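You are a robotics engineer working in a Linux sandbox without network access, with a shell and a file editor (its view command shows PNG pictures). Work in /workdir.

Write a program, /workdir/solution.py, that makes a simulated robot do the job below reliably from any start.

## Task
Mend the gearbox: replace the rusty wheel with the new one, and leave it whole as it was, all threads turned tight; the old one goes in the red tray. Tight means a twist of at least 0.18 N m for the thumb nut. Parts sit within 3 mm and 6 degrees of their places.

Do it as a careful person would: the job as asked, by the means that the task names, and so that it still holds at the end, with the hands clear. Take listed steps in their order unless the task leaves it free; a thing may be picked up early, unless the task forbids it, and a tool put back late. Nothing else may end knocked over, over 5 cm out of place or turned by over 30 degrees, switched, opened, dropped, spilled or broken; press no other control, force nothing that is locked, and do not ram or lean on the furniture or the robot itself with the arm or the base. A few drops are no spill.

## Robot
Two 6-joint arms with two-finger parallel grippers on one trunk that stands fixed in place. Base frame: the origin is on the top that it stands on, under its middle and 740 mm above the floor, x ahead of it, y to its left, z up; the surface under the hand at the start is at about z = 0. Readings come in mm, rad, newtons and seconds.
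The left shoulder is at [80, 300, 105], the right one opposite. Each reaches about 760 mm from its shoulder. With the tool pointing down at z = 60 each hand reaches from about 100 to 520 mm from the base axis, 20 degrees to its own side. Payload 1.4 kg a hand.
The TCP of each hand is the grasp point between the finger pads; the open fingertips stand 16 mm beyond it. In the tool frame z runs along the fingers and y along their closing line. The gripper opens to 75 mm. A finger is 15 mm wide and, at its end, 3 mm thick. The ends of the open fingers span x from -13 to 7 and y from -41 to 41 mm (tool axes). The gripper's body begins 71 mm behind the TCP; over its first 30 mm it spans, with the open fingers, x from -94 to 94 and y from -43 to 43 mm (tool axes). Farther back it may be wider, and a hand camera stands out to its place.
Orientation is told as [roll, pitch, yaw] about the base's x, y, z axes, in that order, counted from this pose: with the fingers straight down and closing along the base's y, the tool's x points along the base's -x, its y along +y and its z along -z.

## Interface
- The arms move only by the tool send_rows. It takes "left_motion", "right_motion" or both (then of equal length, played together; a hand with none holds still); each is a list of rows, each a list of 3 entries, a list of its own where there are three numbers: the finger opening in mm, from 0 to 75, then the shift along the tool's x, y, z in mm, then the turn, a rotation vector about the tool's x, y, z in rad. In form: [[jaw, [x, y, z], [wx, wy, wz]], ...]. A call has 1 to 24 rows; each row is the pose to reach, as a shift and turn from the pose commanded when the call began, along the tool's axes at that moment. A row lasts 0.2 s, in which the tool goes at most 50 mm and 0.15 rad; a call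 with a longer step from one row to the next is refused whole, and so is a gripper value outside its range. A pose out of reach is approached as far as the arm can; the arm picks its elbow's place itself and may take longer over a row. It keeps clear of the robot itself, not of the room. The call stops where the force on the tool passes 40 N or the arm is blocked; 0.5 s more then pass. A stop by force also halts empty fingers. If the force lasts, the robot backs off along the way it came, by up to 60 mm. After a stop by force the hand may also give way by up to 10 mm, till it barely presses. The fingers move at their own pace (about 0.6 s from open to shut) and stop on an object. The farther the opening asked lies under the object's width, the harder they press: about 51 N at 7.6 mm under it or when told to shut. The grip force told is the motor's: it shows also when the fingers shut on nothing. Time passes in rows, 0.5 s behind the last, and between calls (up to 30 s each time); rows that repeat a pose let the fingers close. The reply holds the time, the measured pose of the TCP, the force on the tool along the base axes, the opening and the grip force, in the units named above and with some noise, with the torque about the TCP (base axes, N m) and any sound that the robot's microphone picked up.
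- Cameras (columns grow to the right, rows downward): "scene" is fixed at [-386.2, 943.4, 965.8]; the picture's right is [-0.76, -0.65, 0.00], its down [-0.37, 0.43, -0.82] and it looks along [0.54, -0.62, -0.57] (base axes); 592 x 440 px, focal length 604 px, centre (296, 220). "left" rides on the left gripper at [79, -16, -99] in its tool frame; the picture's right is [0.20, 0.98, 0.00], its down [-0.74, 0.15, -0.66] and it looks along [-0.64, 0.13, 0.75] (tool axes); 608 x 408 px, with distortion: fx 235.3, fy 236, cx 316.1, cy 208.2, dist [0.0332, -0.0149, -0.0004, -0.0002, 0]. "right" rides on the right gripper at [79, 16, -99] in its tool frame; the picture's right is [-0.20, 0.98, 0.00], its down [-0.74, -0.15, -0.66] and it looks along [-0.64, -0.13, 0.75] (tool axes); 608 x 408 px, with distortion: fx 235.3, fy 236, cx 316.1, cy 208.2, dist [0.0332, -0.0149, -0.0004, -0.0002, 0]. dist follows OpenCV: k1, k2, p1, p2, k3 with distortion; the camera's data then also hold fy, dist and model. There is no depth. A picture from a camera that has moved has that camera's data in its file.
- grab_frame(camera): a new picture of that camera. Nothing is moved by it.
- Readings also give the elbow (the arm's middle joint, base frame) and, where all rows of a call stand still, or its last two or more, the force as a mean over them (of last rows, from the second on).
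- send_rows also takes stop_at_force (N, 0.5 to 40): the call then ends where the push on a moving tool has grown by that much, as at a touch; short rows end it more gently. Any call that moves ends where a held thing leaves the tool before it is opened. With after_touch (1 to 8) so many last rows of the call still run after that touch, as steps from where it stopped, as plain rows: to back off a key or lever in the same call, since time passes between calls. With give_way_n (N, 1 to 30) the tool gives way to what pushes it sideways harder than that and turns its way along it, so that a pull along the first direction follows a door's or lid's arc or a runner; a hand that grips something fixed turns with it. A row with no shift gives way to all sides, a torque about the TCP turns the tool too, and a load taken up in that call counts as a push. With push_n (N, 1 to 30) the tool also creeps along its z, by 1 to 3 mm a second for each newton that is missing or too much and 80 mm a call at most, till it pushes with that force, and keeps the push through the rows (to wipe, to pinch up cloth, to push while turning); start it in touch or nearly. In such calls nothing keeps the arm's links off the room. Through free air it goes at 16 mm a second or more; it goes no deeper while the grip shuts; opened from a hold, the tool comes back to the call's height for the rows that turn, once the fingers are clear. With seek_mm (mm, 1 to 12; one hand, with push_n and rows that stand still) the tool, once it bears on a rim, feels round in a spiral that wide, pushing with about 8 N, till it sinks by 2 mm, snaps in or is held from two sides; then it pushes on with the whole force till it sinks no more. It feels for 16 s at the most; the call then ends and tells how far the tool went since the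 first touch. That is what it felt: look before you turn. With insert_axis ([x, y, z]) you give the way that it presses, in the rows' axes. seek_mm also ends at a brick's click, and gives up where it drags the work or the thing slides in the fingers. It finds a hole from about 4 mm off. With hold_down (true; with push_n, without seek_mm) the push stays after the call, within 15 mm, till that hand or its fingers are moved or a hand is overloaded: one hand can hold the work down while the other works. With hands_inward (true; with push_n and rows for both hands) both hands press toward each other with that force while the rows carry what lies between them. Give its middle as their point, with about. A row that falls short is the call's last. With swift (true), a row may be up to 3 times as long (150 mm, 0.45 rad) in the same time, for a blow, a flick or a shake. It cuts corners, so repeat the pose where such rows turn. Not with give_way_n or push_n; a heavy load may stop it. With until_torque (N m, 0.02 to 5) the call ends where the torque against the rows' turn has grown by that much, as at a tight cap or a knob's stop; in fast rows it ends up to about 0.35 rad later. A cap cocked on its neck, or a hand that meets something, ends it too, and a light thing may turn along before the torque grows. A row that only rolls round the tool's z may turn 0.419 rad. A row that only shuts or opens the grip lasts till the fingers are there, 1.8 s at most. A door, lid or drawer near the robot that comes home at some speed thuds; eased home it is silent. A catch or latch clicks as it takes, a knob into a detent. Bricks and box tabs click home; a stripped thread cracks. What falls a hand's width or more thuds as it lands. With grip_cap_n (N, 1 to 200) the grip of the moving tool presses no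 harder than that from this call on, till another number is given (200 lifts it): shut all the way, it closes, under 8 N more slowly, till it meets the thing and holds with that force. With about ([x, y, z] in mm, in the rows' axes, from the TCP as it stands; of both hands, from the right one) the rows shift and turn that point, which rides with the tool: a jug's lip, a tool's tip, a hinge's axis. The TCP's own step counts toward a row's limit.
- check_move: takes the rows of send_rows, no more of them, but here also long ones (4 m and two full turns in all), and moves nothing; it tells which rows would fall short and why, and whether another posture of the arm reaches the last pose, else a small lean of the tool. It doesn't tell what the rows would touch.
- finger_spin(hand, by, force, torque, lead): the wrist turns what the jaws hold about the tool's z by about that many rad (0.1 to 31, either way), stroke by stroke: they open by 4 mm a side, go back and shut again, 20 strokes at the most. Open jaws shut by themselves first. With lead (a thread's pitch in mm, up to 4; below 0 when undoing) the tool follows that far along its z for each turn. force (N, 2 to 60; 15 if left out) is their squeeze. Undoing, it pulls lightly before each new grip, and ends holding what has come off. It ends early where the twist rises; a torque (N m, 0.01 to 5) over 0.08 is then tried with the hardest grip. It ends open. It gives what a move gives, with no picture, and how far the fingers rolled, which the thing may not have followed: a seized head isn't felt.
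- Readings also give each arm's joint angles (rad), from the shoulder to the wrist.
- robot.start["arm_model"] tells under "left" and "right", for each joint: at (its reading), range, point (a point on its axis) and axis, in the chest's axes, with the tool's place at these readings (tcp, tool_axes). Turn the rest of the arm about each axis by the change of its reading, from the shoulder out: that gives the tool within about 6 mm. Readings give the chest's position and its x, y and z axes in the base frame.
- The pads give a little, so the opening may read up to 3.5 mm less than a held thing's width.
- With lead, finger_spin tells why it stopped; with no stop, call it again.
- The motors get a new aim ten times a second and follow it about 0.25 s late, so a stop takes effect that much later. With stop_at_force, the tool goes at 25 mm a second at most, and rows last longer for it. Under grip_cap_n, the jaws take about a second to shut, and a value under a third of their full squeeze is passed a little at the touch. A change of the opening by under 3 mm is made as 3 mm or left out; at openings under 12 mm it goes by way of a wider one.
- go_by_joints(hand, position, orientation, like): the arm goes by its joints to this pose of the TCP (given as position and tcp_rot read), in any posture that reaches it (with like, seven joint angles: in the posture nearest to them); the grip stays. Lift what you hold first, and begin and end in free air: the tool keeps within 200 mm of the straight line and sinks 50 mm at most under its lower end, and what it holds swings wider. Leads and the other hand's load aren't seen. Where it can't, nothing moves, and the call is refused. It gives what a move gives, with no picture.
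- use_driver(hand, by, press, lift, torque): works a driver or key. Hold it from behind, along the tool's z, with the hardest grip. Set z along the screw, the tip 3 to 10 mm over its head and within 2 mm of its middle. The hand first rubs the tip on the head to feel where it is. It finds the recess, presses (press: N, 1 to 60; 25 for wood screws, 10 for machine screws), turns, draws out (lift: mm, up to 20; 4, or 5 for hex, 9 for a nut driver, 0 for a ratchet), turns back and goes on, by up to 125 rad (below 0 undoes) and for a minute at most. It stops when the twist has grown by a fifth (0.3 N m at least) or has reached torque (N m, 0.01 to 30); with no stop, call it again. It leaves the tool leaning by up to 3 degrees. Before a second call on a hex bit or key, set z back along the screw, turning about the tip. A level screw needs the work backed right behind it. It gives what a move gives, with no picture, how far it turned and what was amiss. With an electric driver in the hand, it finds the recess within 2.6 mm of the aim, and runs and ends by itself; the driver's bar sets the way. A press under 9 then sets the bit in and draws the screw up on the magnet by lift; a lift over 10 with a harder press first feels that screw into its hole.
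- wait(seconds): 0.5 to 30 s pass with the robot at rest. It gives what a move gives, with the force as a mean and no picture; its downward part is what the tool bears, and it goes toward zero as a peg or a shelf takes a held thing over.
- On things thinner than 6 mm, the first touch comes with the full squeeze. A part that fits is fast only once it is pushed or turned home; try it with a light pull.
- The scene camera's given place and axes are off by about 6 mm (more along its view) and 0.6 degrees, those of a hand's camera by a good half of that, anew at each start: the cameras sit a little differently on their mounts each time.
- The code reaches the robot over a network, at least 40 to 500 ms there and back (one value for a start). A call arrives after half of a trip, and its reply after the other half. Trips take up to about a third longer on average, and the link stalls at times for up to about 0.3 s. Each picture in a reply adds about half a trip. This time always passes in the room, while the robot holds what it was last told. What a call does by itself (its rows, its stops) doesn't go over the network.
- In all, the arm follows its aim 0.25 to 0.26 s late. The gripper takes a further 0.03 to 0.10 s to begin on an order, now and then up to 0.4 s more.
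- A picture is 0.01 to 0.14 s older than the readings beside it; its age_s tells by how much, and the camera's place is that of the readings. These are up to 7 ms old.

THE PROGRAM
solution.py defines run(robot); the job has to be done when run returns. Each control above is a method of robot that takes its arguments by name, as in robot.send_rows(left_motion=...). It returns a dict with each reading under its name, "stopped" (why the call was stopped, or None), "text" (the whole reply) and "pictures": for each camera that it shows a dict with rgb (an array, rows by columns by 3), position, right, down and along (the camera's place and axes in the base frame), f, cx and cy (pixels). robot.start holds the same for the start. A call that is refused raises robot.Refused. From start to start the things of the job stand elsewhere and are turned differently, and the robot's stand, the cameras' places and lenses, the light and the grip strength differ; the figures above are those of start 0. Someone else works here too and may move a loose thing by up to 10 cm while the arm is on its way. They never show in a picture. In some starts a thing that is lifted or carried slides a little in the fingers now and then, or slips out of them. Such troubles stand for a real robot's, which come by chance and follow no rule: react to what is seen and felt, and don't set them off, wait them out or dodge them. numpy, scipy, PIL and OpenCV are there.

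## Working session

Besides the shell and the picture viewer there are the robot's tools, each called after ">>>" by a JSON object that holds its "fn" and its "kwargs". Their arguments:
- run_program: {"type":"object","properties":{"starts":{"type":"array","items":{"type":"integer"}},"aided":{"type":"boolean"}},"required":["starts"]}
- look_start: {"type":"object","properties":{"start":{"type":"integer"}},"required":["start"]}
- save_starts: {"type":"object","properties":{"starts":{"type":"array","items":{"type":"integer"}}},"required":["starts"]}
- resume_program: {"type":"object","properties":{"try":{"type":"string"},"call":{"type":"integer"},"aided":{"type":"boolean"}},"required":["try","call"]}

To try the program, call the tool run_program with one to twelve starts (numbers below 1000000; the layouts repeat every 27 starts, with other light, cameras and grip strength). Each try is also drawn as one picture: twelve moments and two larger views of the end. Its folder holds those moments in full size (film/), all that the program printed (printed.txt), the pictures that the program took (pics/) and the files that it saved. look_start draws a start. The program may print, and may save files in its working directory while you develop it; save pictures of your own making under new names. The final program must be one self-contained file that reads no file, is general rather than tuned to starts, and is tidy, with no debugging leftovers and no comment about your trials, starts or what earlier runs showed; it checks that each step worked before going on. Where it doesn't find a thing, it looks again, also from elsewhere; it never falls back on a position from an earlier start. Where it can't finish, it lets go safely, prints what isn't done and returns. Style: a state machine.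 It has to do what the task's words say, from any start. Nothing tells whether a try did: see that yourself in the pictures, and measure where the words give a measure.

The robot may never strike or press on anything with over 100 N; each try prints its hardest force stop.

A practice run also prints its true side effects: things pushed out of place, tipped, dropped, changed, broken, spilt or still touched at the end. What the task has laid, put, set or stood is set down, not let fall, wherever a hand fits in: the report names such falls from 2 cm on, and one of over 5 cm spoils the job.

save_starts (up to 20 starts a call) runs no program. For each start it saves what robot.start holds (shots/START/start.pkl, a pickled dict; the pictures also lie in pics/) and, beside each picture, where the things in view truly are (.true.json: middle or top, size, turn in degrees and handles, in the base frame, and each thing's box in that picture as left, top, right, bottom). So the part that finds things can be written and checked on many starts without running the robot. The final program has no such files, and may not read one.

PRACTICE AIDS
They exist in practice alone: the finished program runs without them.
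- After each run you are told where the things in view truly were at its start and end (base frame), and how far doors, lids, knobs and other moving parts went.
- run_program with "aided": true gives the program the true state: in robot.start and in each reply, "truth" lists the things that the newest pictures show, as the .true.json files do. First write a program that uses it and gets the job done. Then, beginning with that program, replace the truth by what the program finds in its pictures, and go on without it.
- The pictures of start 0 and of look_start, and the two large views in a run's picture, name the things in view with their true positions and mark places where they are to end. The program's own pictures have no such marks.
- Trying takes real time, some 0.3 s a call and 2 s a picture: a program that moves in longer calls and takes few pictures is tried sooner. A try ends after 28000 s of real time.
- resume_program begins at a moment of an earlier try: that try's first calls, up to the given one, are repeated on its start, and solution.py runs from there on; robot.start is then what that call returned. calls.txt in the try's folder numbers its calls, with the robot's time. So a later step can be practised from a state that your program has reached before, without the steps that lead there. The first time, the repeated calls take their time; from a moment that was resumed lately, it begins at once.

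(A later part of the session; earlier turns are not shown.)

>>> {"fn": "run_program", "kwargs": {"starts": [100,101,102,103,104,105,106,107,108,109,110,111], "aided": false}}

```text
start 100: the program ran to its end; ended at 1284 s after 734 calls; force stops 0; side effects: none; picture: runs/027_start100/film.png
truly, at the start (base frame, mm): gearbox housing middle [261.0, -49.0, 29.0], turned -86.0 degrees; new wheel middle [175.0, 210.0, 17.0], turned -98.0 degrees; gear cover middle [216.0, -52.0, 53.0], turned -86.0 degrees; thumb nut middle [219.0, 22.0, 55.0], turned -86.0 degrees; thumb nut middle [229.0, -126.0, 55.0], turned -86.0 degrees; crank middle [275.0, -71.0, 76.0], turned -71.0 degrees; rusty wheel middle [223.0, -31.0, 45.0], turned -86.0 degrees; scrap top [278.0, -348.0, 4.0], turned -115.0 degrees; opener leaflet middle [536.0, 317.0, 133.0], turned -96.0 degrees; green parts tray middle [294.0, 290.0, 6.0], turned -94.0 degrees; red tray middle [278.0, -348.0, 16.0], turned -115.0 degrees; yellow t-shirt middle [518.0, -33.0, 38.0], its own corners (two of the hem, then the upper outer ends) [[603.0, -44.0, 2.0], [513.0, -60.0, 2.0], [500.0, 67.0, 1.0], [575.0, -108.0, 2.0]], the middle of its top edge [429.0, 27.0, 1.0], 17% lying open
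truly, at the end (base frame, mm): gearbox housing middle [261.0, -50.0, 29.0], turned -86.0 degrees; brass gear middle [225.0, -73.0, 46.0], turned -71.0 degrees; new wheel middle [222.0, -31.0, 45.0], turned -85.0 degrees; gear cover middle [216.0, -53.0, 53.0], turned -87.0 degrees; thumb nut middle [219.0, 22.0, 55.0], turned -143.0 degrees; crank middle [275.0, -70.0, 76.0], turned -70.0 degrees; rusty wheel middle [277.0, -346.0, 21.0], turned -119.0 degrees; scrap top [277.0, -348.0, 4.0], turned -115.0 degrees; red tray middle [277.0, -348.0, 16.0], turned -115.0 degrees; green parts tray middle [294.0, 290.0, 6.0], turned -94.0 degrees; opener leaflet middle [536.0, 317.0, 133.0], turned -96.0 degrees; yellow t-shirt middle [518.0, -33.0, 38.0], its own corners (two of the hem, then the upper outer ends) [[603.0, -44.0, 2.0], [513.0, -60.0, 2.0], [500.0, 67.0, 1.0], [575.0, -108.0, 2.0]], the middle of its top edge [429.0, 27.0, 1.0], 17% lying open
The gearbox is mended.

start 101: the program ran to its end; ended at 1250 s after 641 calls; force stops 0; side effects: none; picture: runs/027_start101/film.png
truly, at the start (base frame, mm): gearbox housing middle [262.0, -58.0, 29.0], turned -64.0 degrees; new wheel middle [395.0, 263.0, 25.0], turned -124.0 degrees; gear cover middle [221.0, -78.0, 53.0], turned -64.0 degrees; thumb nut middle [196.0, -8.0, 55.0], turned -64.0 degrees; thumb nut middle [261.0, -141.0, 55.0], turned -64.0 degrees; crank middle [283.0, -73.0, 76.0], turned -49.0 degrees; rusty wheel middle [219.0, -56.0, 45.0], turned -64.0 degrees; scrap top [434.0, -319.0, 4.0], turned -65.0 degrees; red tray middle [434.0, -319.0, 16.0], turned -65.0 degrees; green parts tray middle [363.0, 244.0, 6.0], turned -113.0 degrees; opener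 leaflet middle [587.0, 317.0, 133.0], turned -92.0 degrees; yellow t-shirt middle [568.0, -33.0, 38.0], its own corners (two of the hem, then the upper outer ends) [[653.0, -44.0, 2.0], [563.0, -60.0, 2.0], [550.0, 67.0, 1.0], [625.0, -108.0, 2.0]], the middle of its top edge [479.0, 27.0, 1.0], 17% lying open
truly, at the end (base frame, mm): gearbox housing middle [263.0, -58.0, 29.0], turned -64.0 degrees; brass gear middle [238.0, -93.0, 46.0], turned -49.0 degrees; new wheel middle [220.0, -55.0, 45.0], turned -124.0 degrees; gear cover middle [222.0, -78.0, 53.0], turned -64.0 degrees; thumb nut middle [196.0, -8.0, 55.0], turned -119.0 degrees; thumb nut middle [261.0, -141.0, 55.0], turned 64.0 degrees; crank middle [283.0, -72.0, 76.0], turned -49.0 degrees; rusty wheel middle [433.0, -320.0, 21.0], turned -117.0 degrees; scrap top [434.0, -319.0, 4.0], turned -65.0 degrees; red tray middle [434.0, -319.0, 16.0], turned -65.0 degrees; green parts tray middle [363.0, 244.0, 6.0], turned -113.0 degrees; opener leaflet middle [587.0, 317.0, 133.0], turned -92.0 degrees
The gearbox is mended.

start 102: the program ran to its end; ended at 1285 s after 645 calls; force stops 0; side effects: none; picture: runs/027_start102/film.png
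truly, at the start (base frame, mm): gearbox housing middle [278.0, 37.0, 29.0], turned -94.0 degrees; new wheel middle [234.0, 393.0, 17.0], turned -92.0 degrees; gear cover middle [233.0, 40.0, 53.0], turned -94.0 degrees; thumb nut middle [246.0, 113.0, 55.0], turned -94.0 degrees; thumb nut middle [236.0, -35.0, 55.0], turned -94.0 degrees; crank middle [289.0, 14.0, 76.0], turned -79.0 degrees; rusty wheel middle [242.0, 60.0, 45.0], turned -94.0 degrees; scrap top [389.0, -195.0, 4.0], turned -71.0 degrees; green parts tray middle [355.0, 365.0, 6.0], turned -66.0 degrees; red tray middle [389.0, -195.0, 16.0], turned -71.0 degrees; opener leaflet middle [602.0, 418.0, 133.0], turned -93.0 degrees; yellow t-shirt middle [568.0, 67.0, 38.0], its own corners (two of the hem, then the upper outer ends) [[653.0, 56.0, 2.0], [563.0, 40.0, 2.0], [550.0, 167.0, 1.0], [625.0, -8.0, 2.0]], the middle of its top edge [479.0, 127.0, 1.0], 17% lying open
truly, at the end (base frame, mm): gearbox housing middle [278.0, 37.0, 29.0], turned -94.0 degrees; new wheel middle [243.0, 60.0, 45.0], turned -150.0 degrees; gear cover middle [234.0, 40.0, 53.0], turned -94.0 degrees; thumb nut middle [246.0, 113.0, 55.0], turned 157.0 degrees; thumb nut middle [236.0, -35.0, 55.0], turned -100.0 degrees; crank middle [290.0, 13.0, 76.0], turned -79.0 degrees; rusty wheel middle [380.0, -190.0, 21.0], turned -88.0 degrees; scrap top [389.0, -195.0, 4.0], turned -71.0 degrees; green parts tray middle [355.0, 365.0, 6.0], turned -66.0 degrees; red tray middle [389.0, -195.0, 16.0], turned -71.0 degrees; opener leaflet middle [602.0, 418.0, 133.0], turned -93.0 degrees
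The gearbox is mended.

start 103: the program ran to its end; ended at 1175 s after 607 calls; force stops 0; side effects: none; picture: runs/027_start103/film.png
truly, at the start (base frame, mm): gearbox housing middle [249.0, -30.0, 29.0], turned -114.0 degrees; new wheel middle [394.0, 279.0, 25.0], turned -58.0 degrees; gear cover middle [207.0, -12.0, 53.0], turned -114.0 degrees; thumb nut middle [244.0, 53.0, 55.0], turned -114.0 degrees; thumb nut middle [185.0, -83.0, 55.0], turned -114.0 degrees; crank middle [251.0, -55.0, 76.0], turned -99.0 degrees; rusty wheel middle [223.0, 4.0, 45.0], turned -114.0 degrees; scrap top [387.0, -295.0, 4.0], turned -60.0 degrees; red tray middle [387.0, -295.0, 16.0], turned -60.0 degrees; green parts tray middle [372.0, 255.0, 6.0], turned -77.0 degrees; opener leaflet middle [586.0, 350.0, 133.0], turned -94.0 degrees; yellow t-shirt middle [568.0, -33.0, 38.0], its own corners (two of the hem, then the upper outer ends) [[653.0, -44.0, 2.0], [563.0, -60.0, 2.0], [550.0, 67.0, 1.0], [625.0, -108.0, 2.0]], the middle of its top edge [479.0, 27.0, 1.0], 17% lying open
truly, at the end (base frame, mm): gearbox housing middle [249.0, -30.0, 29.0], turned -114.0 degrees; brass gear middle [206.0, -35.0, 46.0], turned -99.0 degrees; new wheel middle [223.0, 4.0, 45.0], turned -84.0 degrees; gear cover middle [207.0, -13.0, 53.0], turned -114.0 degrees; thumb nut middle [244.0, 52.0, 55.0], turned -33.0 degrees; thumb nut middle [185.0, -83.0, 55.0], turned 111.0 degrees; rusty wheel middle [385.0, -296.0, 21.0], turned -119.0 degrees; scrap top [387.0, -295.0, 4.0], turned -60.0 degrees; red tray middle [387.0, -295.0, 16.0], turned -60.0 degrees; green parts tray middle [372.0, 255.0, 6.0], turned -77.0 degrees; opener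 leaflet middle [586.0, 350.0, 133.0], turned -94.0 degrees
The gearbox is mended.

start 104: the program ran to its end; ended at 1089 s after 590 calls; force stops 0; side effects: none; picture: runs/027_start104/film.png
truly, at the start (base frame, mm): gearbox housing middle [222.0, -105.0, 29.0], turned -85.0 degrees; new wheel middle [281.0, 171.0, 25.0], turned -173.0 degrees; gear cover middle [177.0, -109.0, 53.0], turned -85.0 degrees; thumb nut middle [178.0, -34.0, 55.0], turned -85.0 degrees; thumb nut middle [192.0, -182.0, 55.0], turned -85.0 degrees; crank middle [237.0, -126.0, 76.0], turned -70.0 degrees; rusty wheel middle [183.0, -87.0, 45.0], turned -85.0 degrees; scrap top [330.0, -398.0, 4.0], turned -66.0 degrees; red tray middle [330.0, -398.0, 16.0], turned -66.0 degrees; opener leaflet middle [545.0, 194.0, 133.0], turned -90.0 degrees; yellow t-shirt middle [517.0, -133.0, 38.0], its own corners (two of the hem, then the upper outer ends) [[603.0, -144.0, 2.0], [513.0, -161.0, 2.0], [500.0, -33.0, 1.0], [575.0, -208.0, 2.0]], the middle of its top edge [429.0, -73.0, 1.0], 17% lying open; green parts tray middle [295.0, 134.0, 6.0], turned -97.0 degrees
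truly, at the end (base frame, mm): gearbox housing middle [223.0, -105.0, 29.0], turned -85.0 degrees; brass gear middle [187.0, -129.0, 46.0], turned -70.0 degrees; new wheel middle [183.0, -87.0, 45.0], turned -175.0 degrees; gear cover middle [177.0, -109.0, 53.0], turned -85.0 degrees; thumb nut middle [179.0, -34.0, 55.0], turned -84.0 degrees; thumb nut middle [192.0, -182.0, 55.0], turned -178.0 degrees; crank middle [237.0, -124.0, 76.0], turned -69.0 degrees; rusty wheel middle [334.0, -392.0, 21.0], turned -148.0 degrees; scrap top [330.0, -398.0, 4.0], turned -66.0 degrees; red tray middle [330.0, -398.0, 16.0], turned -66.0 degrees; green parts tray middle [295.0, 134.0, 6.0], turned -97.0 degrees; opener leaflet middle [545.0, 194.0, 133.0], turned -90.0 degrees; yellow t-shirt middle [517.0, -133.0, 38.0], its own corners (two of the hem, then the upper outer ends) [[603.0, -144.0, 2.0], [513.0, -161.0, 2.0], [500.0, -33.0, 1.0], [575.0, -208.0, 2.0]], the middle of its top edge [429.0, -73.0, 1.0], 17% lying open
The gearbox is mended.

start 105: the program ran to its end; ended at 1174 s after 625 calls; force stops 0; side effects: none; picture: runs/027_start105/film.png
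truly, at the start (base frame, mm): gearbox housing middle [248.0, 20.0, 29.0], turned -64.0 degrees; new wheel middle [304.0, 351.0, 25.0], turned -119.0 degrees; gear cover middle [207.0, 0.0, 53.0], turned -64.0 degrees; thumb nut middle [182.0, 70.0, 55.0], turned -64.0 degrees; thumb nut middle [247.0, -63.0, 55.0], turned -64.0 degrees; crank middle [269.0, 6.0, 76.0], turned -49.0 degrees; rusty wheel middle [205.0, 23.0, 45.0], turned -64.0 degrees; scrap top [291.0, -256.0, 4.0], turned -114.0 degrees; green parts tray middle [304.0, 351.0, 6.0], turned -119.0 degrees; red tray middle [291.0, -256.0, 16.0], turned -114.0 degrees; opener leaflet middle [551.0, 374.0, 133.0], turned -93.0 degrees; yellow t-shirt middle [518.0, 17.0, 38.0], its own corners (two of the hem, then the upper outer ends) [[603.0, 6.0, 2.0], [513.0, -10.0, 2.0], [500.0, 117.0, 1.0], [575.0, -58.0, 2.0]], the middle of its top edge [429.0, 77.0, 1.0], 17% lying open
truly, at the end (base frame, mm): gearbox housing middle [248.0, 20.0, 29.0], turned -64.0 degrees; new wheel middle [205.0, 23.0, 45.0], turned -123.0 degrees; gear cover middle [207.0, -1.0, 53.0], turned -64.0 degrees; thumb nut middle [182.0, 70.0, 55.0], turned 22.0 degrees; thumb nut middle [247.0, -63.0, 55.0], turned -17.0 degrees; crank middle [269.0, 5.0, 76.0], turned -50.0 degrees; rusty wheel middle [287.0, -260.0, 21.0], turned -90.0 degrees; scrap top [291.0, -256.0, 4.0], turned -114.0 degrees; green parts tray middle [304.0, 351.0, 6.0], turned -119.0 degrees; red tray middle [291.0, -256.0, 16.0], turned -114.0 degrees; opener leaflet middle [551.0, 374.0, 133.0], turned -93.0 degrees
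The gearbox is mended.

start 106: the program ran to its end; ended at 1220 s after 666 calls; force stops 0; side effects: none; picture: runs/027_start106/film.png
truly, at the start (base frame, mm): gearbox housing middle [240.0, -8.0, 29.0], turned -55.0 degrees; new wheel middle [438.0, 228.0, 17.0], turned 68.0 degrees; gear cover middle [203.0, -34.0, 53.0], turned -55.0 degrees; thumb nut middle [167.0, 31.0, 55.0], turned -55.0 degrees; thumb nut middle [252.0, -90.0, 55.0], turned -55.0 degrees; crank middle [263.0, -19.0, 76.0], turned -40.0 degrees; rusty wheel middle [198.0, -12.0, 45.0], turned -55.0 degrees; scrap top [361.0, -288.0, 4.0], turned -83.0 degrees; red tray middle [361.0, -288.0, 16.0], turned -83.0 degrees; green parts tray middle [340.0, 310.0, 6.0], turned -78.0 degrees; opener leaflet middle [591.0, 415.0, 133.0], turned -92.0 degrees; yellow t-shirt middle [568.0, 17.0, 38.0], its own corners (two of the hem, then the upper outer ends) [[653.0, 6.0, 2.0], [563.0, -10.0, 2.0], [550.0, 117.0, 1.0], [625.0, -58.0, 2.0]], the middle of its top edge [479.0, 77.0, 1.0], 17% lying open
truly, at the end (base frame, mm): gearbox housing middle [241.0, -8.0, 29.0], turned -55.0 degrees; brass gear middle [222.0, -47.0, 46.0], turned -41.0 degrees; new wheel middle [197.0, -12.0, 45.0], turned 37.0 degrees; gear cover middle [202.0, -34.0, 53.0], turned -55.0 degrees; thumb nut middle [168.0, 31.0, 55.0], turned -145.0 degrees; thumb nut middle [252.0, -90.0, 55.0], turned 2.0 degrees; crank middle [263.0, -20.0, 76.0], turned -41.0 degrees; rusty wheel middle [354.0, -292.0, 21.0], turned -89.0 degrees; scrap top [360.0, -288.0, 4.0], turned -83.0 degrees; green parts tray middle [340.0, 310.0, 6.0], turned -78.0 degrees; red tray middle [360.0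, -288.0, 16.0], turned -83.0 degrees; opener leaflet middle [592.0, 415.0, 133.0], turned -92.0 degrees; glass crate middle [220.0, 463.0, -261.0], turned -90.0 degrees
The gearbox is mended.

start 107: the program ran to its end; ended at 1215 s after 603 calls; force stops 0; side effects: none; picture: runs/027_start107/film.png
truly, at the start (base frame, mm): gearbox housing middle [249.0, 3.0, 29.0], turned -94.0 degrees; new wheel middle [236.0, 227.0, 17.0], turned 77.0 degrees; gear cover middle [203.0, 7.0, 53.0], turned -94.0 degrees; thumb nut middle [217.0, 80.0, 55.0], turned -94.0 degrees; thumb nut middle [206.0, -68.0, 55.0], turned -94.0 degrees; crank middle [259.0, -19.0, 76.0], turned -79.0 degrees; rusty wheel middle [213.0, 27.0, 45.0], turned -94.0 degrees; scrap top [342.0, -356.0, 4.0], turned -103.0 degrees; green parts tray middle [361.0, 266.0, 6.0], turned -112.0 degrees; red tray middle [342.0, -356.0, 16.0], turned -103.0 degrees; opener leaflet middle [594.0, 356.0, 133.0], turned -87.0 degrees; yellow t-shirt middle [568.0, -33.0, 38.0], its own corners (two of the hem, then the upper outer ends) [[653.0, -44.0, 2.0], [563.0, -60.0, 2.0], [550.0, 67.0, 1.0], [625.0, -108.0, 2.0]], the middle of its top edge [479.0, 27.0, 1.0], 17% lying open
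truly, at the end (base frame, mm): gearbox housing middle [249.0, 3.0, 29.0], turned -94.0 degrees; new wheel middle [213.0, 27.0, 45.0], turned 56.0 degrees; gear cover middle [203.0, 7.0, 53.0], turned -94.0 degrees; thumb nut middle [217.0, 80.0, 55.0], turned -32.0 degrees; thumb nut middle [206.0, -68.0, 55.0], turned 90.0 degrees; crank middle [259.0, -21.0, 76.0], turned -81.0 degrees; rusty wheel middle [336.0, -363.0, 21.0], turned -121.0 degrees; scrap top [342.0, -356.0, 4.0], turned -103.0 degrees; red tray middle [342.0, -356.0, 16.0], turned -103.0 degrees; green parts tray middle [361.0, 266.0, 6.0], turned -112.0 degrees; opener leaflet middle [594.0, 356.0, 133.0], turned -87.0 degrees
The gearbox is mended.

start 108: the program ran to its end; ended at 1260 s after 621 calls; force stops 0; side effects: none; picture: runs/027_start108/film.png
truly, at the start (base frame, mm): gearbox housing middle [251.0, -32.0, 29.0], turned -91.0 degrees; new wheel middle [442.0, 218.0, 17.0], turned 31.0 degrees; gear cover middle [205.0, -31.0, 53.0], turned -91.0 degrees; thumb nut middle [215.0, 43.0, 55.0], turned -91.0 degrees; thumb nut middle [212.0, -105.0, 55.0], turned -91.0 degrees; crank middle [263.0, -54.0, 76.0], turned -76.0 degrees; rusty wheel middle [214.0, -10.0, 45.0], turned -91.0 degrees; scrap top [333.0, -290.0, 4.0], turned -62.0 degrees; red tray middle [333.0, -290.0, 16.0], turned -62.0 degrees; green parts tray middle [340.0, 260.0, 6.0], turned -90.0 degrees; opener leaflet middle [599.0, 339.0, 133.0], turned -91.0 degrees; yellow t-shirt middle [568.0, -33.0, 38.0], its own corners (two of the hem, then the upper outer ends) [[653.0, -44.0, 2.0], [563.0, -60.0, 2.0], [550.0, 67.0, 1.0], [625.0, -108.0, 2.0]], the middle of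 its top edge [479.0, 27.0, 1.0], 17% lying open
truly, at the end (base frame, mm): gearbox housing middle [251.0, -32.0, 29.0], turned -91.0 degrees; brass gear middle [213.0, -53.0, 46.0], turned -75.0 degrees; new wheel middle [214.0, -10.0, 45.0], turned 0.0 degrees; gear cover middle [205.0, -31.0, 53.0], turned -91.0 degrees; thumb nut middle [215.0, 43.0, 55.0], turned 97.0 degrees; thumb nut middle [212.0, -105.0, 55.0], turned 152.0 degrees; crank middle [263.0, -53.0, 76.0], turned -74.0 degrees; rusty wheel middle [328.0, -300.0, 21.0], turned -121.0 degrees; scrap top [333.0, -290.0, 4.0], turned -62.0 degrees; red tray middle [333.0, -290.0, 16.0], turned -62.0 degrees; green parts tray middle [340.0, 260.0, 6.0], turned -90.0 degrees; opener leaflet middle [599.0, 339.0, 133.0], turned -91.0 degrees
The gearbox is mended.

start 109: the program ran to its end; ended at 1746 s after 910 calls; force stops 0; side effects: none; picture: runs/027_start109/film.png
truly, at the start (base frame, mm): gearbox housing middle [236.0, 12.0, 29.0], turned -99.0 degrees; new wheel middle [312.0, 289.0, 27.0], turned 37.0 degrees; gear cover middle [191.0, 20.0, 53.0], turned -99.0 degrees; thumb nut middle [211.0, 91.0, 55.0], turned -99.0 degrees; thumb nut middle [188.0, -55.0, 55.0], turned -99.0 degrees; crank middle [245.0, -11.0, 76.0], turned -84.0 degrees; rusty wheel middle [203.0, 39.0, 45.0], turned -99.0 degrees; scrap top [379.0, -348.0, 4.0], turned -66.0 degrees; green parts tray middle [342.0, 300.0, 6.0], turned -70.0 degrees; red tray middle [379.0, -348.0, 16.0], turned -66.0 degrees; opener leaflet middle [581.0, 321.0, 133.0], turned -100.0 degrees; yellow t-shirt middle [568.0, -33.0, 38.0], its own corners (two of the hem, then the upper outer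 ends) [[653.0, -44.0, 2.0], [563.0, -60.0, 2.0], [550.0, 67.0, 1.0], [625.0, -108.0, 2.0]], the middle of its top edge [479.0, 27.0, 1.0], 17% lying open
truly, at the end (base frame, mm): gearbox housing middle [237.0, 12.0, 29.0], turned -99.0 degrees; brass gear middle [197.0, -3.0, 46.0], turned -86.0 degrees; new wheel middle [203.0, 39.0, 45.0], turned -9.0 degrees; gear cover middle [192.0, 20.0, 53.0], turned -99.0 degrees; thumb nut middle [212.0, 91.0, 55.0], turned -167.0 degrees; thumb nut middle [188.0, -55.0, 55.0], turned -130.0 degrees; crank middle [345.0, 116.0, 19.0], turned 18.0 degrees; rusty wheel middle [376.0, -355.0, 21.0], turned -120.0 degrees; scrap top [379.0, -348.0, 4.0], turned -66.0 degrees; green parts tray middle [342.0, 300.0, 6.0], turned -70.0 degrees; red tray middle [379.0, -348.0, 16.0], turned -66.0 degrees; opener leaflet middle [581.0, 321.0, 133.0], turned -100.0 degrees
Trouble with 'take off the crank': the crank has slipped out.
Trouble with 'put the crank back': the crank doesn't go on.
Trouble with 'put the crank back': the crank doesn't go on.
Trouble with 'put the crank back': the crank doesn't go on.
Trouble with 'put the crank back': the crank doesn't go on.
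Trouble with 'put the crank back': the crank doesn't go on.
Trouble with 'put the crank back': the crank doesn't go on.
Not done: put the crank back; look the work over.

start 110: the program ran to its end; ended at 1130 s after 610 calls; force stops 0; side effects: none; picture: runs/027_start110/film.png
truly, at the start (base frame, mm): gearbox housing middle [206.0, -7.0, 29.0], turned -107.0 degrees; new wheel middle [217.0, 217.0, 17.0], turned 59.0 degrees; gear cover middle [163.0, 6.0, 53.0], turned -107.0 degrees; thumb nut middle [191.0, 74.0, 55.0], turned -107.0 degrees; thumb nut middle [149.0, -67.0, 55.0], turned -107.0 degrees; crank middle [212.0, -32.0, 76.0], turned -92.0 degrees; rusty wheel middle [176.0, 24.0, 45.0], turned -107.0 degrees; scrap top [450.0, -321.0, 4.0], turned -106.0 degrees; green parts tray middle [372.0, 300.0, 6.0], turned -119.0 degrees; red tray middle [450.0, -321.0, 16.0], turned -106.0 degrees; opener leaflet middle [574.0, 364.0, 133.0], turned -91.0 degrees; yellow t-shirt middle [568.0, -33.0, 38.0], its own corners (two of the hem, then the upper outer ends) [[653.0, -44.0, 2.0], [563.0, -60.0, 2.0], [550.0, 67.0, 1.0], [625.0, -108.0, 2.0]], the middle of its top edge [479.0, 27.0, 1.0], 17% lying open
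truly, at the end (base frame, mm): gearbox housing middle [206.0, -7.0, 29.0], turned -107.0 degrees; new wheel middle [176.0, 24.0, 45.0], turned 43.0 degrees; gear cover middle [163.0, 6.0, 53.0], turned -107.0 degrees; thumb nut middle [191.0, 74.0, 55.0], turned 137.0 degrees; thumb nut middle [149.0, -67.0, 55.0], turned 87.0 degrees; crank middle [212.0, -31.0, 76.0], turned -90.0 degrees; rusty wheel middle [449.0, -311.0, 21.0], turned -119.0 degrees; scrap top [450.0, -321.0, 4.0], turned -106.0 degrees; green parts tray middle [372.0, 300.0, 6.0], turned -119.0 degrees; red tray middle [450.0, -321.0, 16.0], turned -106.0 degrees; opener leaflet middle [574.0, 364.0, 133.0], turned -91.0 degrees
The gearbox is mended.

start 111: the program ran to its end; ended at 1432 s after 642 calls; force stops 0; side effects: none; picture: runs/027_start111/film.png
truly, at the start (base frame, mm): gearbox housing middle [199.0, 5.0, 29.0], turned -93.0 degrees; new wheel middle [231.0, 279.0, 17.0], turned 75.0 degrees; gear cover middle [154.0, 7.0, 53.0], turned -93.0 degrees; thumb nut middle [165.0, 80.0, 55.0], turned -93.0 degrees; thumb nut middle [159.0, -68.0, 55.0], turned -93.0 degrees; crank middle [211.0, -18.0, 76.0], turned -78.0 degrees; rusty wheel middle [163.0, 28.0, 45.0], turned -93.0 degrees; scrap top [386.0, -212.0, 4.0], turned -95.0 degrees; green parts tray middle [366.0, 285.0, 6.0], turned -95.0 degrees; red tray middle [386.0, -212.0, 16.0], turned -95.0 degrees; opener leaflet middle [593.0, 373.0, 133.0], turned -84.0 degrees; yellow t-shirt middle [568.0, -33.0, 38.0], its own corners (two of the hem, then the upper outer ends) [[653.0, -44.0, 2.0], [563.0, -60.0, 2.0], [550.0, 67.0, 1.0], [625.0, -108.0, 2.0]], the middle of its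 top edge [479.0, 27.0, 1.0], 17% lying open
truly, at the end (base frame, mm): gearbox housing middle [199.0, 5.0, 29.0], turned -93.0 degrees; gear cover middle [154.0, 8.0, 53.0], turned -93.0 degrees; thumb nut middle [159.0, -67.0, 55.0], turned -4.0 degrees; crank middle [211.0, -18.0, 76.0], turned -79.0 degrees; rusty wheel middle [385.0, -212.0, 21.0], turned -117.0 degrees; scrap top [386.0, -212.0, 4.0], turned -95.0 degrees; green parts tray middle [366.0, 285.0, 6.0], turned -95.0 degrees; red tray middle [386.0, -212.0, 16.0], turned -95.0 degrees; opener leaflet middle [593.0, 373.0, 133.0], turned -84.0 degrees
The gearbox is mended.
```

```bash
cd /workdir && ls && wc -l src/*.py solution.py && cat src/[1-9]*.py | diff - solution.py && echo same && ls runs | tail -15 && cat runs/027_start109/printed.txt && wc -l runs/027_start109/calls.txt
```

```text
__pycache__
bak
dev
mont.py
pics
runs
shots
solution.py
src
start0
tab.py
   112 src/10_geom.py
   118 src/20_shape.py
    72 src/30_parts.py
   239 src/40_vision.py
   121 src/45_rummage.py
   319 src/50_arm.py
   289 src/60_cell.py
   402 src/70_moves.py
   174 src/80_fit.py
   215 src/90_job.py
  2061 solution.py
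  4122 total
same
026_start4
026_start59
026_start9
027_start100
027_start101
027_start102
027_start103
027_start104
027_start105
027_start106
027_start107
027_start108
027_start109
027_start110
027_start111
Trouble with 'take off the crank': the crank has slipped out.
Trouble with 'put the crank back': the crank doesn't go on.
Trouble with 'put the crank back': the crank doesn't go on.
Trouble with 'put the crank back': the crank doesn't go on.
Trouble with 'put the crank back': the crank doesn't go on.
Trouble with 'put the crank back': the crank doesn't go on.
Trouble with 'put the crank back': the crank doesn't go on.
Not done: put the crank back; look the work over.
910 runs/027_start109/calls.txt
```

```bash
cd /workdir && cat src/90_job.py
```

```text
# ---------------------------------------------------------------- the job

class Step(Enum):
    SURVEY = "find the gearbox, the new wheel and the red tray"
    CRANK_OFF = "take off the crank"
    NUTS_OFF = "take off the thumb nuts"
    COVER_OFF = "take off the cover"
    OLD_WHEEL_OUT = "put the rusty wheel in the red tray"
    NEW_WHEEL_IN = "put in the new wheel"
    COVER_ON = "put the cover back"
    NUTS_ON = "turn the thumb nuts on tight"
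    CRANK_ON = "put the crank back"
    INSPECT = "look the work over"
    DONE = "done"


class Job(Fitter):
    """One method for each step. Each can be begun again after trouble, and returns the step that follows."""

    def __init__(self, robot):
        super().__init__(robot)
        self.tight = set()

    def survey(self):
        hints = {part: [(part.lying, 0.0)] for part in (self.tray, self.new) if part.lost}
        for hand in self.hands:
            if not hand.calibrated:
                if not hand.find_camera():
                    self.retire(hand)
                    hand.find_camera()
                self.locate_box(hand)
            self.locate_box(hand)
            for outward, radius in ((-0.75, 205), (-0.2, 260), (0.35, 205)):
                self.overlook(hand, outward, radius)
                picture = self.look(hand)
                for part, seen in hints.items():
                    if best_fit(seen)[1] < 0.8:
                        merit = self.spot(part, picture)
                        seen.append((part.lying, merit))
                        part.lose(best_fit(seen)[0])
        self.locate(self.tray)
        self.locate(self.new)
        return Step.CRANK_OFF

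    def put_aside(self, part):
        if part.mounted is not None:
            self.pick(part, self.berth(part)[0])
        if part.hand:
            self.park(part)
        if part.lost:
            self.locate(part)

    def crank_off(self):
        self.table.reserve([])
        self.table.reserve(self.berth(self.cover)[1])
        self.put_aside(self.crank)
        return Step.NUTS_OFF

    def nuts_off(self):
        for nut in self.nuts:
            if nut.mounted is not None:
                self.unscrew(nut)
            self.put_aside(nut)
        return Step.COVER_OFF

    def cover_off(self):
        self.table.reserve([])
        self.put_aside(self.cover)
        return Step.OLD_WHEEL_OUT

    def in_tray(self, part):
        if part.lying is None or part.lost or self.tray.lost:
            return False
        return (abs(apply(inverse(self.tray.lying) @ part.lying, part.shape.middle)) < (55, 40, 28)).all()

    def old_wheel_out(self):
        old, tray = self.old, self.tray
        for _ in range(4):
            self.locate(tray)
            self.locate(old)
            if self.in_tray(old):
                return Step.NEW_WHEEL_IN
            goal = self.fetch(old, lambda: old.alike(flat(*tray.lying[:2, 3], 4)))
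            self.travel(old.hand, raised(goal, CRUISE) @ inverse(old.held))
            if not self.spot(tray, self.look(old.hand)):
                tray.lose(tray.lying)
            elif norm(gap(goal, tray.lying)[:2]) < 12:
                self.set_down(old, goal)
        raise Trouble("the rusty wheel is not in the tray")

    def brass_turn(self, hand):
        """By how much the brass wheel is turned from how it stood."""
        brass = self.brass
        guesses = [brass.mounted @ flat(0, 0, 0, k * TOOTH / 4) for k in (0, 1, -1, 2)]
        pose, share = self.fit_mounted(brass, self.see_box(hand), guesses, [0.2, 0.2, 0.2, 0.002, 0.002, 0.2])
        if share > 0.25:
            brass.mounted = brass.seat @ flat(0, 0, 0, wrap(yaw_of(pose) - yaw_of(brass.seat), TOOTH))
        return yaw_of(brass.mounted) - yaw_of(brass.seat)

    def mount(self, part, seat):
        self.insert(part, seat, seat[2, 3])
        hand = part.hand
        self.let_go(part, mounted=seat)
        self.check_seat(part, hand)
        return hand

    def new_wheel_in(self):
        new = self.new
        seat = self.seat_for(new, new.seat)
        self.travel(new.hand, self.box @ raised(seat, 48) @ inverse(new.held))
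        hand = self.mount(new, seat @ flat(0, 0, 0, -self.brass_turn(new.hand)))
        self.brass_turn(hand)
        return Step.COVER_ON

    def cover_on(self):
        self.mount(self.cover, self.seat_for(self.cover, self.cover.seat))
        return Step.NUTS_ON

    def nuts_on(self):
        for nut in self.nuts:
            if nut in self.tight:
                continue
            if nut.mounted is not None:
                self.unscrew(nut)
            seat = self.seat_for(nut, nut.seat)
            self.insert(nut, seat, THREAD_START)
            hand = nut.hand
            nut.place(mounted=raised(seat, THREAD_START - seat[2, 3]))
            self.screw_down(hand, nut)
            self.check_seat(nut, hand)
            self.tight.add(nut)
        return Step.CRANK_ON

    def crank_on(self):
        crank = self.crank
        turn = yaw_of(self.brass.mounted) - yaw_of(self.brass.seat)
        seat = self.seat_for(crank, crank.seat @ flat(0, 0, 0, turn))
        self.insert(crank, seat, seat[2, 3])
        self.snap_home(crank)
        hand = crank.hand
        hand.glide(turned(hand.aim, -turn * UP, hand.aim[:3, 3]))
        self.let_go(crank, mounted=crank.seat)
        self.check_seat(crank, hand)
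        return Step.INSPECT

    def inspect(self):
        for part in (self.tray, self.old):
            if not part.hand:
                part.lose(part.lying)
        self.old_wheel_out()
        for part in (self.crank, *self.nuts, self.cover):
            self.check_seat(part, self.nearest_hand(self.box[:3, 3]))
        return Step.DONE

    def is_settled(self, part):
        """May a fallen part stay where it is: on its own pin, upright and free, or as scrap in the tray?"""
        pose = inverse(self.box) @ part.lying
        off = gap(min(part.alike(part.seat), key=lambda T: norm(gap(T, pose)[3:])), pose)
        if norm(off[:2]) < 2.5 and norm(off[3:5]) < 0.2 and abs(off[5]) < 0.4 and pose[2, 3] < part.entry - 1:
            part.place(mounted=flat(*part.seat[:2, 3], max(pose[2, 3], part.seat[2, 3]), yaw_of(pose)))
            part.fallen = False
        elif part.askew(pose) < 0.15 and pose[2, 3] < 12:
            part.fallen = self.clearance(apply(part.lying, part.shape.skin), part) < 12
        return not part.fallen or (part is self.old and self.in_tray(part))

    def retrieve(self, part):
        """Stands a fallen part on the table. One that lies far from upright is turned in several goes."""
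        for _ in range(6):
            if not part.hand:
                self.locate(part)
                if self.is_settled(part):
                    return
                self.pick(part)
            self.park(part)
        raise Trouble(f"the {part.name} doesn't stay upright")

    def unclench(self):
        """Frees every hand that carries nothing from what it may be gripping."""
        for hand in self.hands:
            if not hand.load and hand.jaw == 0:
                hand.grip(min(OPEN, hand.opening + 14))

    def withdraw(self):
        """Sets down what is held, on bare table or else right where it is, and takes the hands out of the way."""
        for hand in self.hands:
            try:
                self.unclench()
                with suppress(Trouble):
                    if hand.load:
                        self.park(hand.load)
                if hand.load and self.touch_down(hand, [5] * 40):
                    self.let_go(hand.load, lying=self.pose_of(hand.load))
                self.retire(hand)
            except FAULTS as trouble:
                print(f"The {hand.side} hand is not clear: {trouble}.")

    def work(self, step):
        failures = Counter()
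        while step is not Step.DONE and failures[step] < 6:
            try:
                self.unclench()
                for part in self.parts:
                    if part.fallen:
                        self.retrieve(part)
                step = getattr(self, step.name.lower())()
            except FAULTS as trouble:
                failures[step] += 1
                print(f"Trouble with '{step.value}': {trouble}.")
        self.withdraw()
        left = list(Step)[list(Step).index(step):-1]
        print("Not done: " + "; ".join(s.value for s in left) + "." if left else "The gearbox is mended.")


def run(robot):
    Job(robot).work(Step.SURVEY)
```

```bash
cd /workdir && cat src/80_fit.py
```

```text
# ---------------------------------------------------------------- fitting parts

THREAD_START = 54.2   # height of a nut's underside where its thread takes
PRESS = 6.0           # how far under a part the motors aim to seat it
TIGHT = 0.45          # N m as the motors tell it, which includes their friction


class Fitter(Handler):
    """Puts parts on their pins and works the thumb nuts."""

    def height_of(self, part):
        return self.pose_of(part)[2, 3]

    def line_up(self, part, seat, height):
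        """Holds the part over its seat, by looks at both."""
        hand = part.hand

        def tool():
            return self.box @ raised(seat, height - seat[2, 3]) @ inverse(part.held)

        hand.move(tool(), pace=10)
        for _ in range(5):
            hand.settle(tool(), 0.35, 0.9, 0.006 if part is self.cover else 0.014)
            self.see_box(hand)
            error = gap(hand.pose(), tool())
            if norm(error[:2]) < 0.5 and abs(error[5]) < (0.007 if part is self.cover else 0.03):
                return
            if norm(error[:2]) > 8:
                raise Trouble("the gearbox has moved")

    def sink(self, part, floor):
        """Lowers a part till it stops, and wiggles it where it stops above the floor. True if it gets there."""
        hand, wiggles = part.hand, [4.0, 3.2, 2.4]
        for _ in range(24):
            before = self.height_of(part)
            hand.shift(-UP * np.clip(PRESS + hand.lead() + np.clip(before - floor, 0, 2), 0, 5), pace=2.5)
            if before - self.height_of(part) > 0.4 or hand.lead() > 1 - PRESS:
                continue
            if self.height_of(part) < floor + min(3.0, (part.entry - floor) / 2):
                return True
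            if not wiggles:
                break
            hand.wiggle(wiggles.pop(), 0.015 if part is self.cover else 0.06)
        return False

    def insert(self, part, seat, floor):
        """Brings a held part down on its pin or pins."""
        hand = part.hand
        self.travel(hand, self.box @ raised(seat, 76 - seat[2, 3]) @ inverse(part.held))
        self.see_box(hand)
        for _ in range(3):
            self.line_up(part, seat, part.entry + 2.5)
            if self.sink(part, floor):
                return
            self.draw_up(part, part.entry + 5)
        raise Trouble(f"the {part.name} doesn't go on")

    def snap_home(self, part):
        """Pushes a push fit harder and harder till it snaps home, and eases off."""
        hand, home = part.hand, False
        while not (home or hand.stopped) and hand.reading("force")[2] < 32 and hand.lead() > -70:
            hand.shift(-UP * 4, pace=2)
            home = self.link.heard("snap")
        hand.shift(UP * (-2.5 - hand.lead()), pace=10)
        if not home:
            self.draw_up(part, part.entry + 5)
            raise Trouble(f"the {part.name} doesn't snap home")

    def seat_for(self, part, seat):
        """Fetches a part for a seat, and returns that seat turned as suits the hand."""
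        goal = self.fetch(part, lambda: part.alike(self.box @ seat))
        return inverse(self.box) @ goal

    def sits(self, part, picture):
        """Does the picture show the part in its seat?"""
        guesses = [raised(part.mounted, z) for z in (0, 3)]
        pose, share = self.fit_mounted(part, picture, guesses, [0.4, 0.4, 3, 0.01, 0.01, 0.05])
        return share > 0.28 and abs(pose[2, 3] - part.seat[2, 3]) < 2.2

    def check_seat(self, part, hand):
        for roll in (0.0, 0.7, -0.7, None):
            picture = self.sight_box(hand)
            if picture and self.sits(part, picture):
                return
            if roll is not None:
                self.view(hand, self.pose_of(part)[:3, 3], roll)
        raise Trouble(f"the {part.name} doesn't sit in its place")

    # -------- thumb nuts

    def axis_of(self, nut):
        return apply(self.box @ nut.mounted, nut.pinches[0] + PAD * UP)

    def heading_in(self, hand, low, high):
        middle = (low + high) / 2
        return middle + wrap(heading_of(hand.pose()) - middle)

    def regrip(self, hand, nut, start, end):
        hand.grip(nut.jaw - 2)
        if not hand.twirl(self.axis_of(nut), start, end):
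            raise Trouble("the hand was stopped beside a thumb nut")
        self.squeeze(hand, nut)

    def tug(self, hand):
        """Pulls lightly. Returns how far the hand has risen; 0, and goes back, if it is held."""
        aim, before = hand.aim, hand.pose()[2, 3]
        hand.shift(UP * (8.5 - hand.lead()), pace=4)
        if hand.pose()[2, 3] - before > 2.5:
            return hand.pose()[2, 3] - before
        hand.glide(aim)
        return 0.0

    def unscrew(self, nut):
        """Turns a nut till a light pull takes it off its stud."""
        hand = self.reach_for(nut, leans=(0.0,))
        low, high = hand.roll_span(self.axis_of(nut))
        heading, rise = self.heading_in(hand, low, high), (high - low) / (2 * np.pi) * THREAD
        for _ in range(18):
            self.regrip(hand, nut, heading, low)
            step = min(rise, THREAD_START - nut.mounted[2, 3])
            if not hand.twirl(self.axis_of(nut), low, high, step):
                raise Trouble("a thumb nut doesn't turn")
            nut.mounted, heading = raised(nut.mounted, step), high
            if nut.mounted[2, 3] > THREAD_START - 0.7:
                aim, lifted = hand.aim, self.tug(hand)
                if lifted:
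                    nut.mounted = raised(nut.mounted, lifted)
                    self.take(hand, nut)
                    if self.draw_up(nut, nut.entry + 6):
                        return
                    nut.place(mounted=raised(nut.seat, THREAD_START - nut.seat[2, 3]))
                    hand.glide(aim)
        raise Trouble("a thumb nut doesn't come off")

    def twist(self, hand):
        return hand.reading("moment")[2]

    def tighten(self, hand, nut, heading):
        """Small turns till the twist is enough. Returns the new heading and the greatest twist."""
        most = 0.0
        for count in range(12):
            hand.twirl(self.axis_of(nut), heading, heading - 0.06)
            heading, most = heading - 0.06, max(most, self.twist(hand))
            if most > TIGHT or (count > 3 and most < 0.17):
                break
        return heading, most

    def screw_down(self, hand, nut):
        """Turns a gripped nut down its stud till it is tight, and lets go of it."""
        low, high = hand.roll_span(self.axis_of(nut))
        heading, slips = self.heading_in(hand, low, high), 0
        for _ in range(22):
            if heading - low < 1.0 or tilt_of(hand.pose()) > 0.07:
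                self.regrip(hand, nut, heading, high)
                heading = high
            step = min((heading - low) / (2 * np.pi) * THREAD, nut.mounted[2, 3] - nut.seat[2, 3])
            press = 3.5 if nut.mounted[2, 3] > THREAD_START - 1.2 else 1.0
            ran = hand.twirl(self.axis_of(nut) - UP * press, heading, low, -step, until_torque=0.26)
            nut.mounted, heading = raised(nut.mounted, -step), self.heading_in(hand, low, high)
            if hand.opening < nut.width - 5:
                raise Trouble("the fingers have come off a thumb nut")
            if not ran or self.twist(hand) > 0.25:
                if heading - low < 0.8 or slips:
                    self.regrip(hand, nut, heading, low + 2)
                    heading = low + 2
                heading, twist = self.tighten(hand, nut, heading)
                slips += twist > 0.75 * TIGHT
                if twist > TIGHT or slips > 2:
                    hand.grip(nut.jaw)
                    hand.shift(UP * 30, pace=12)
                    return
        raise Trouble("a thumb nut doesn't get tight")
```

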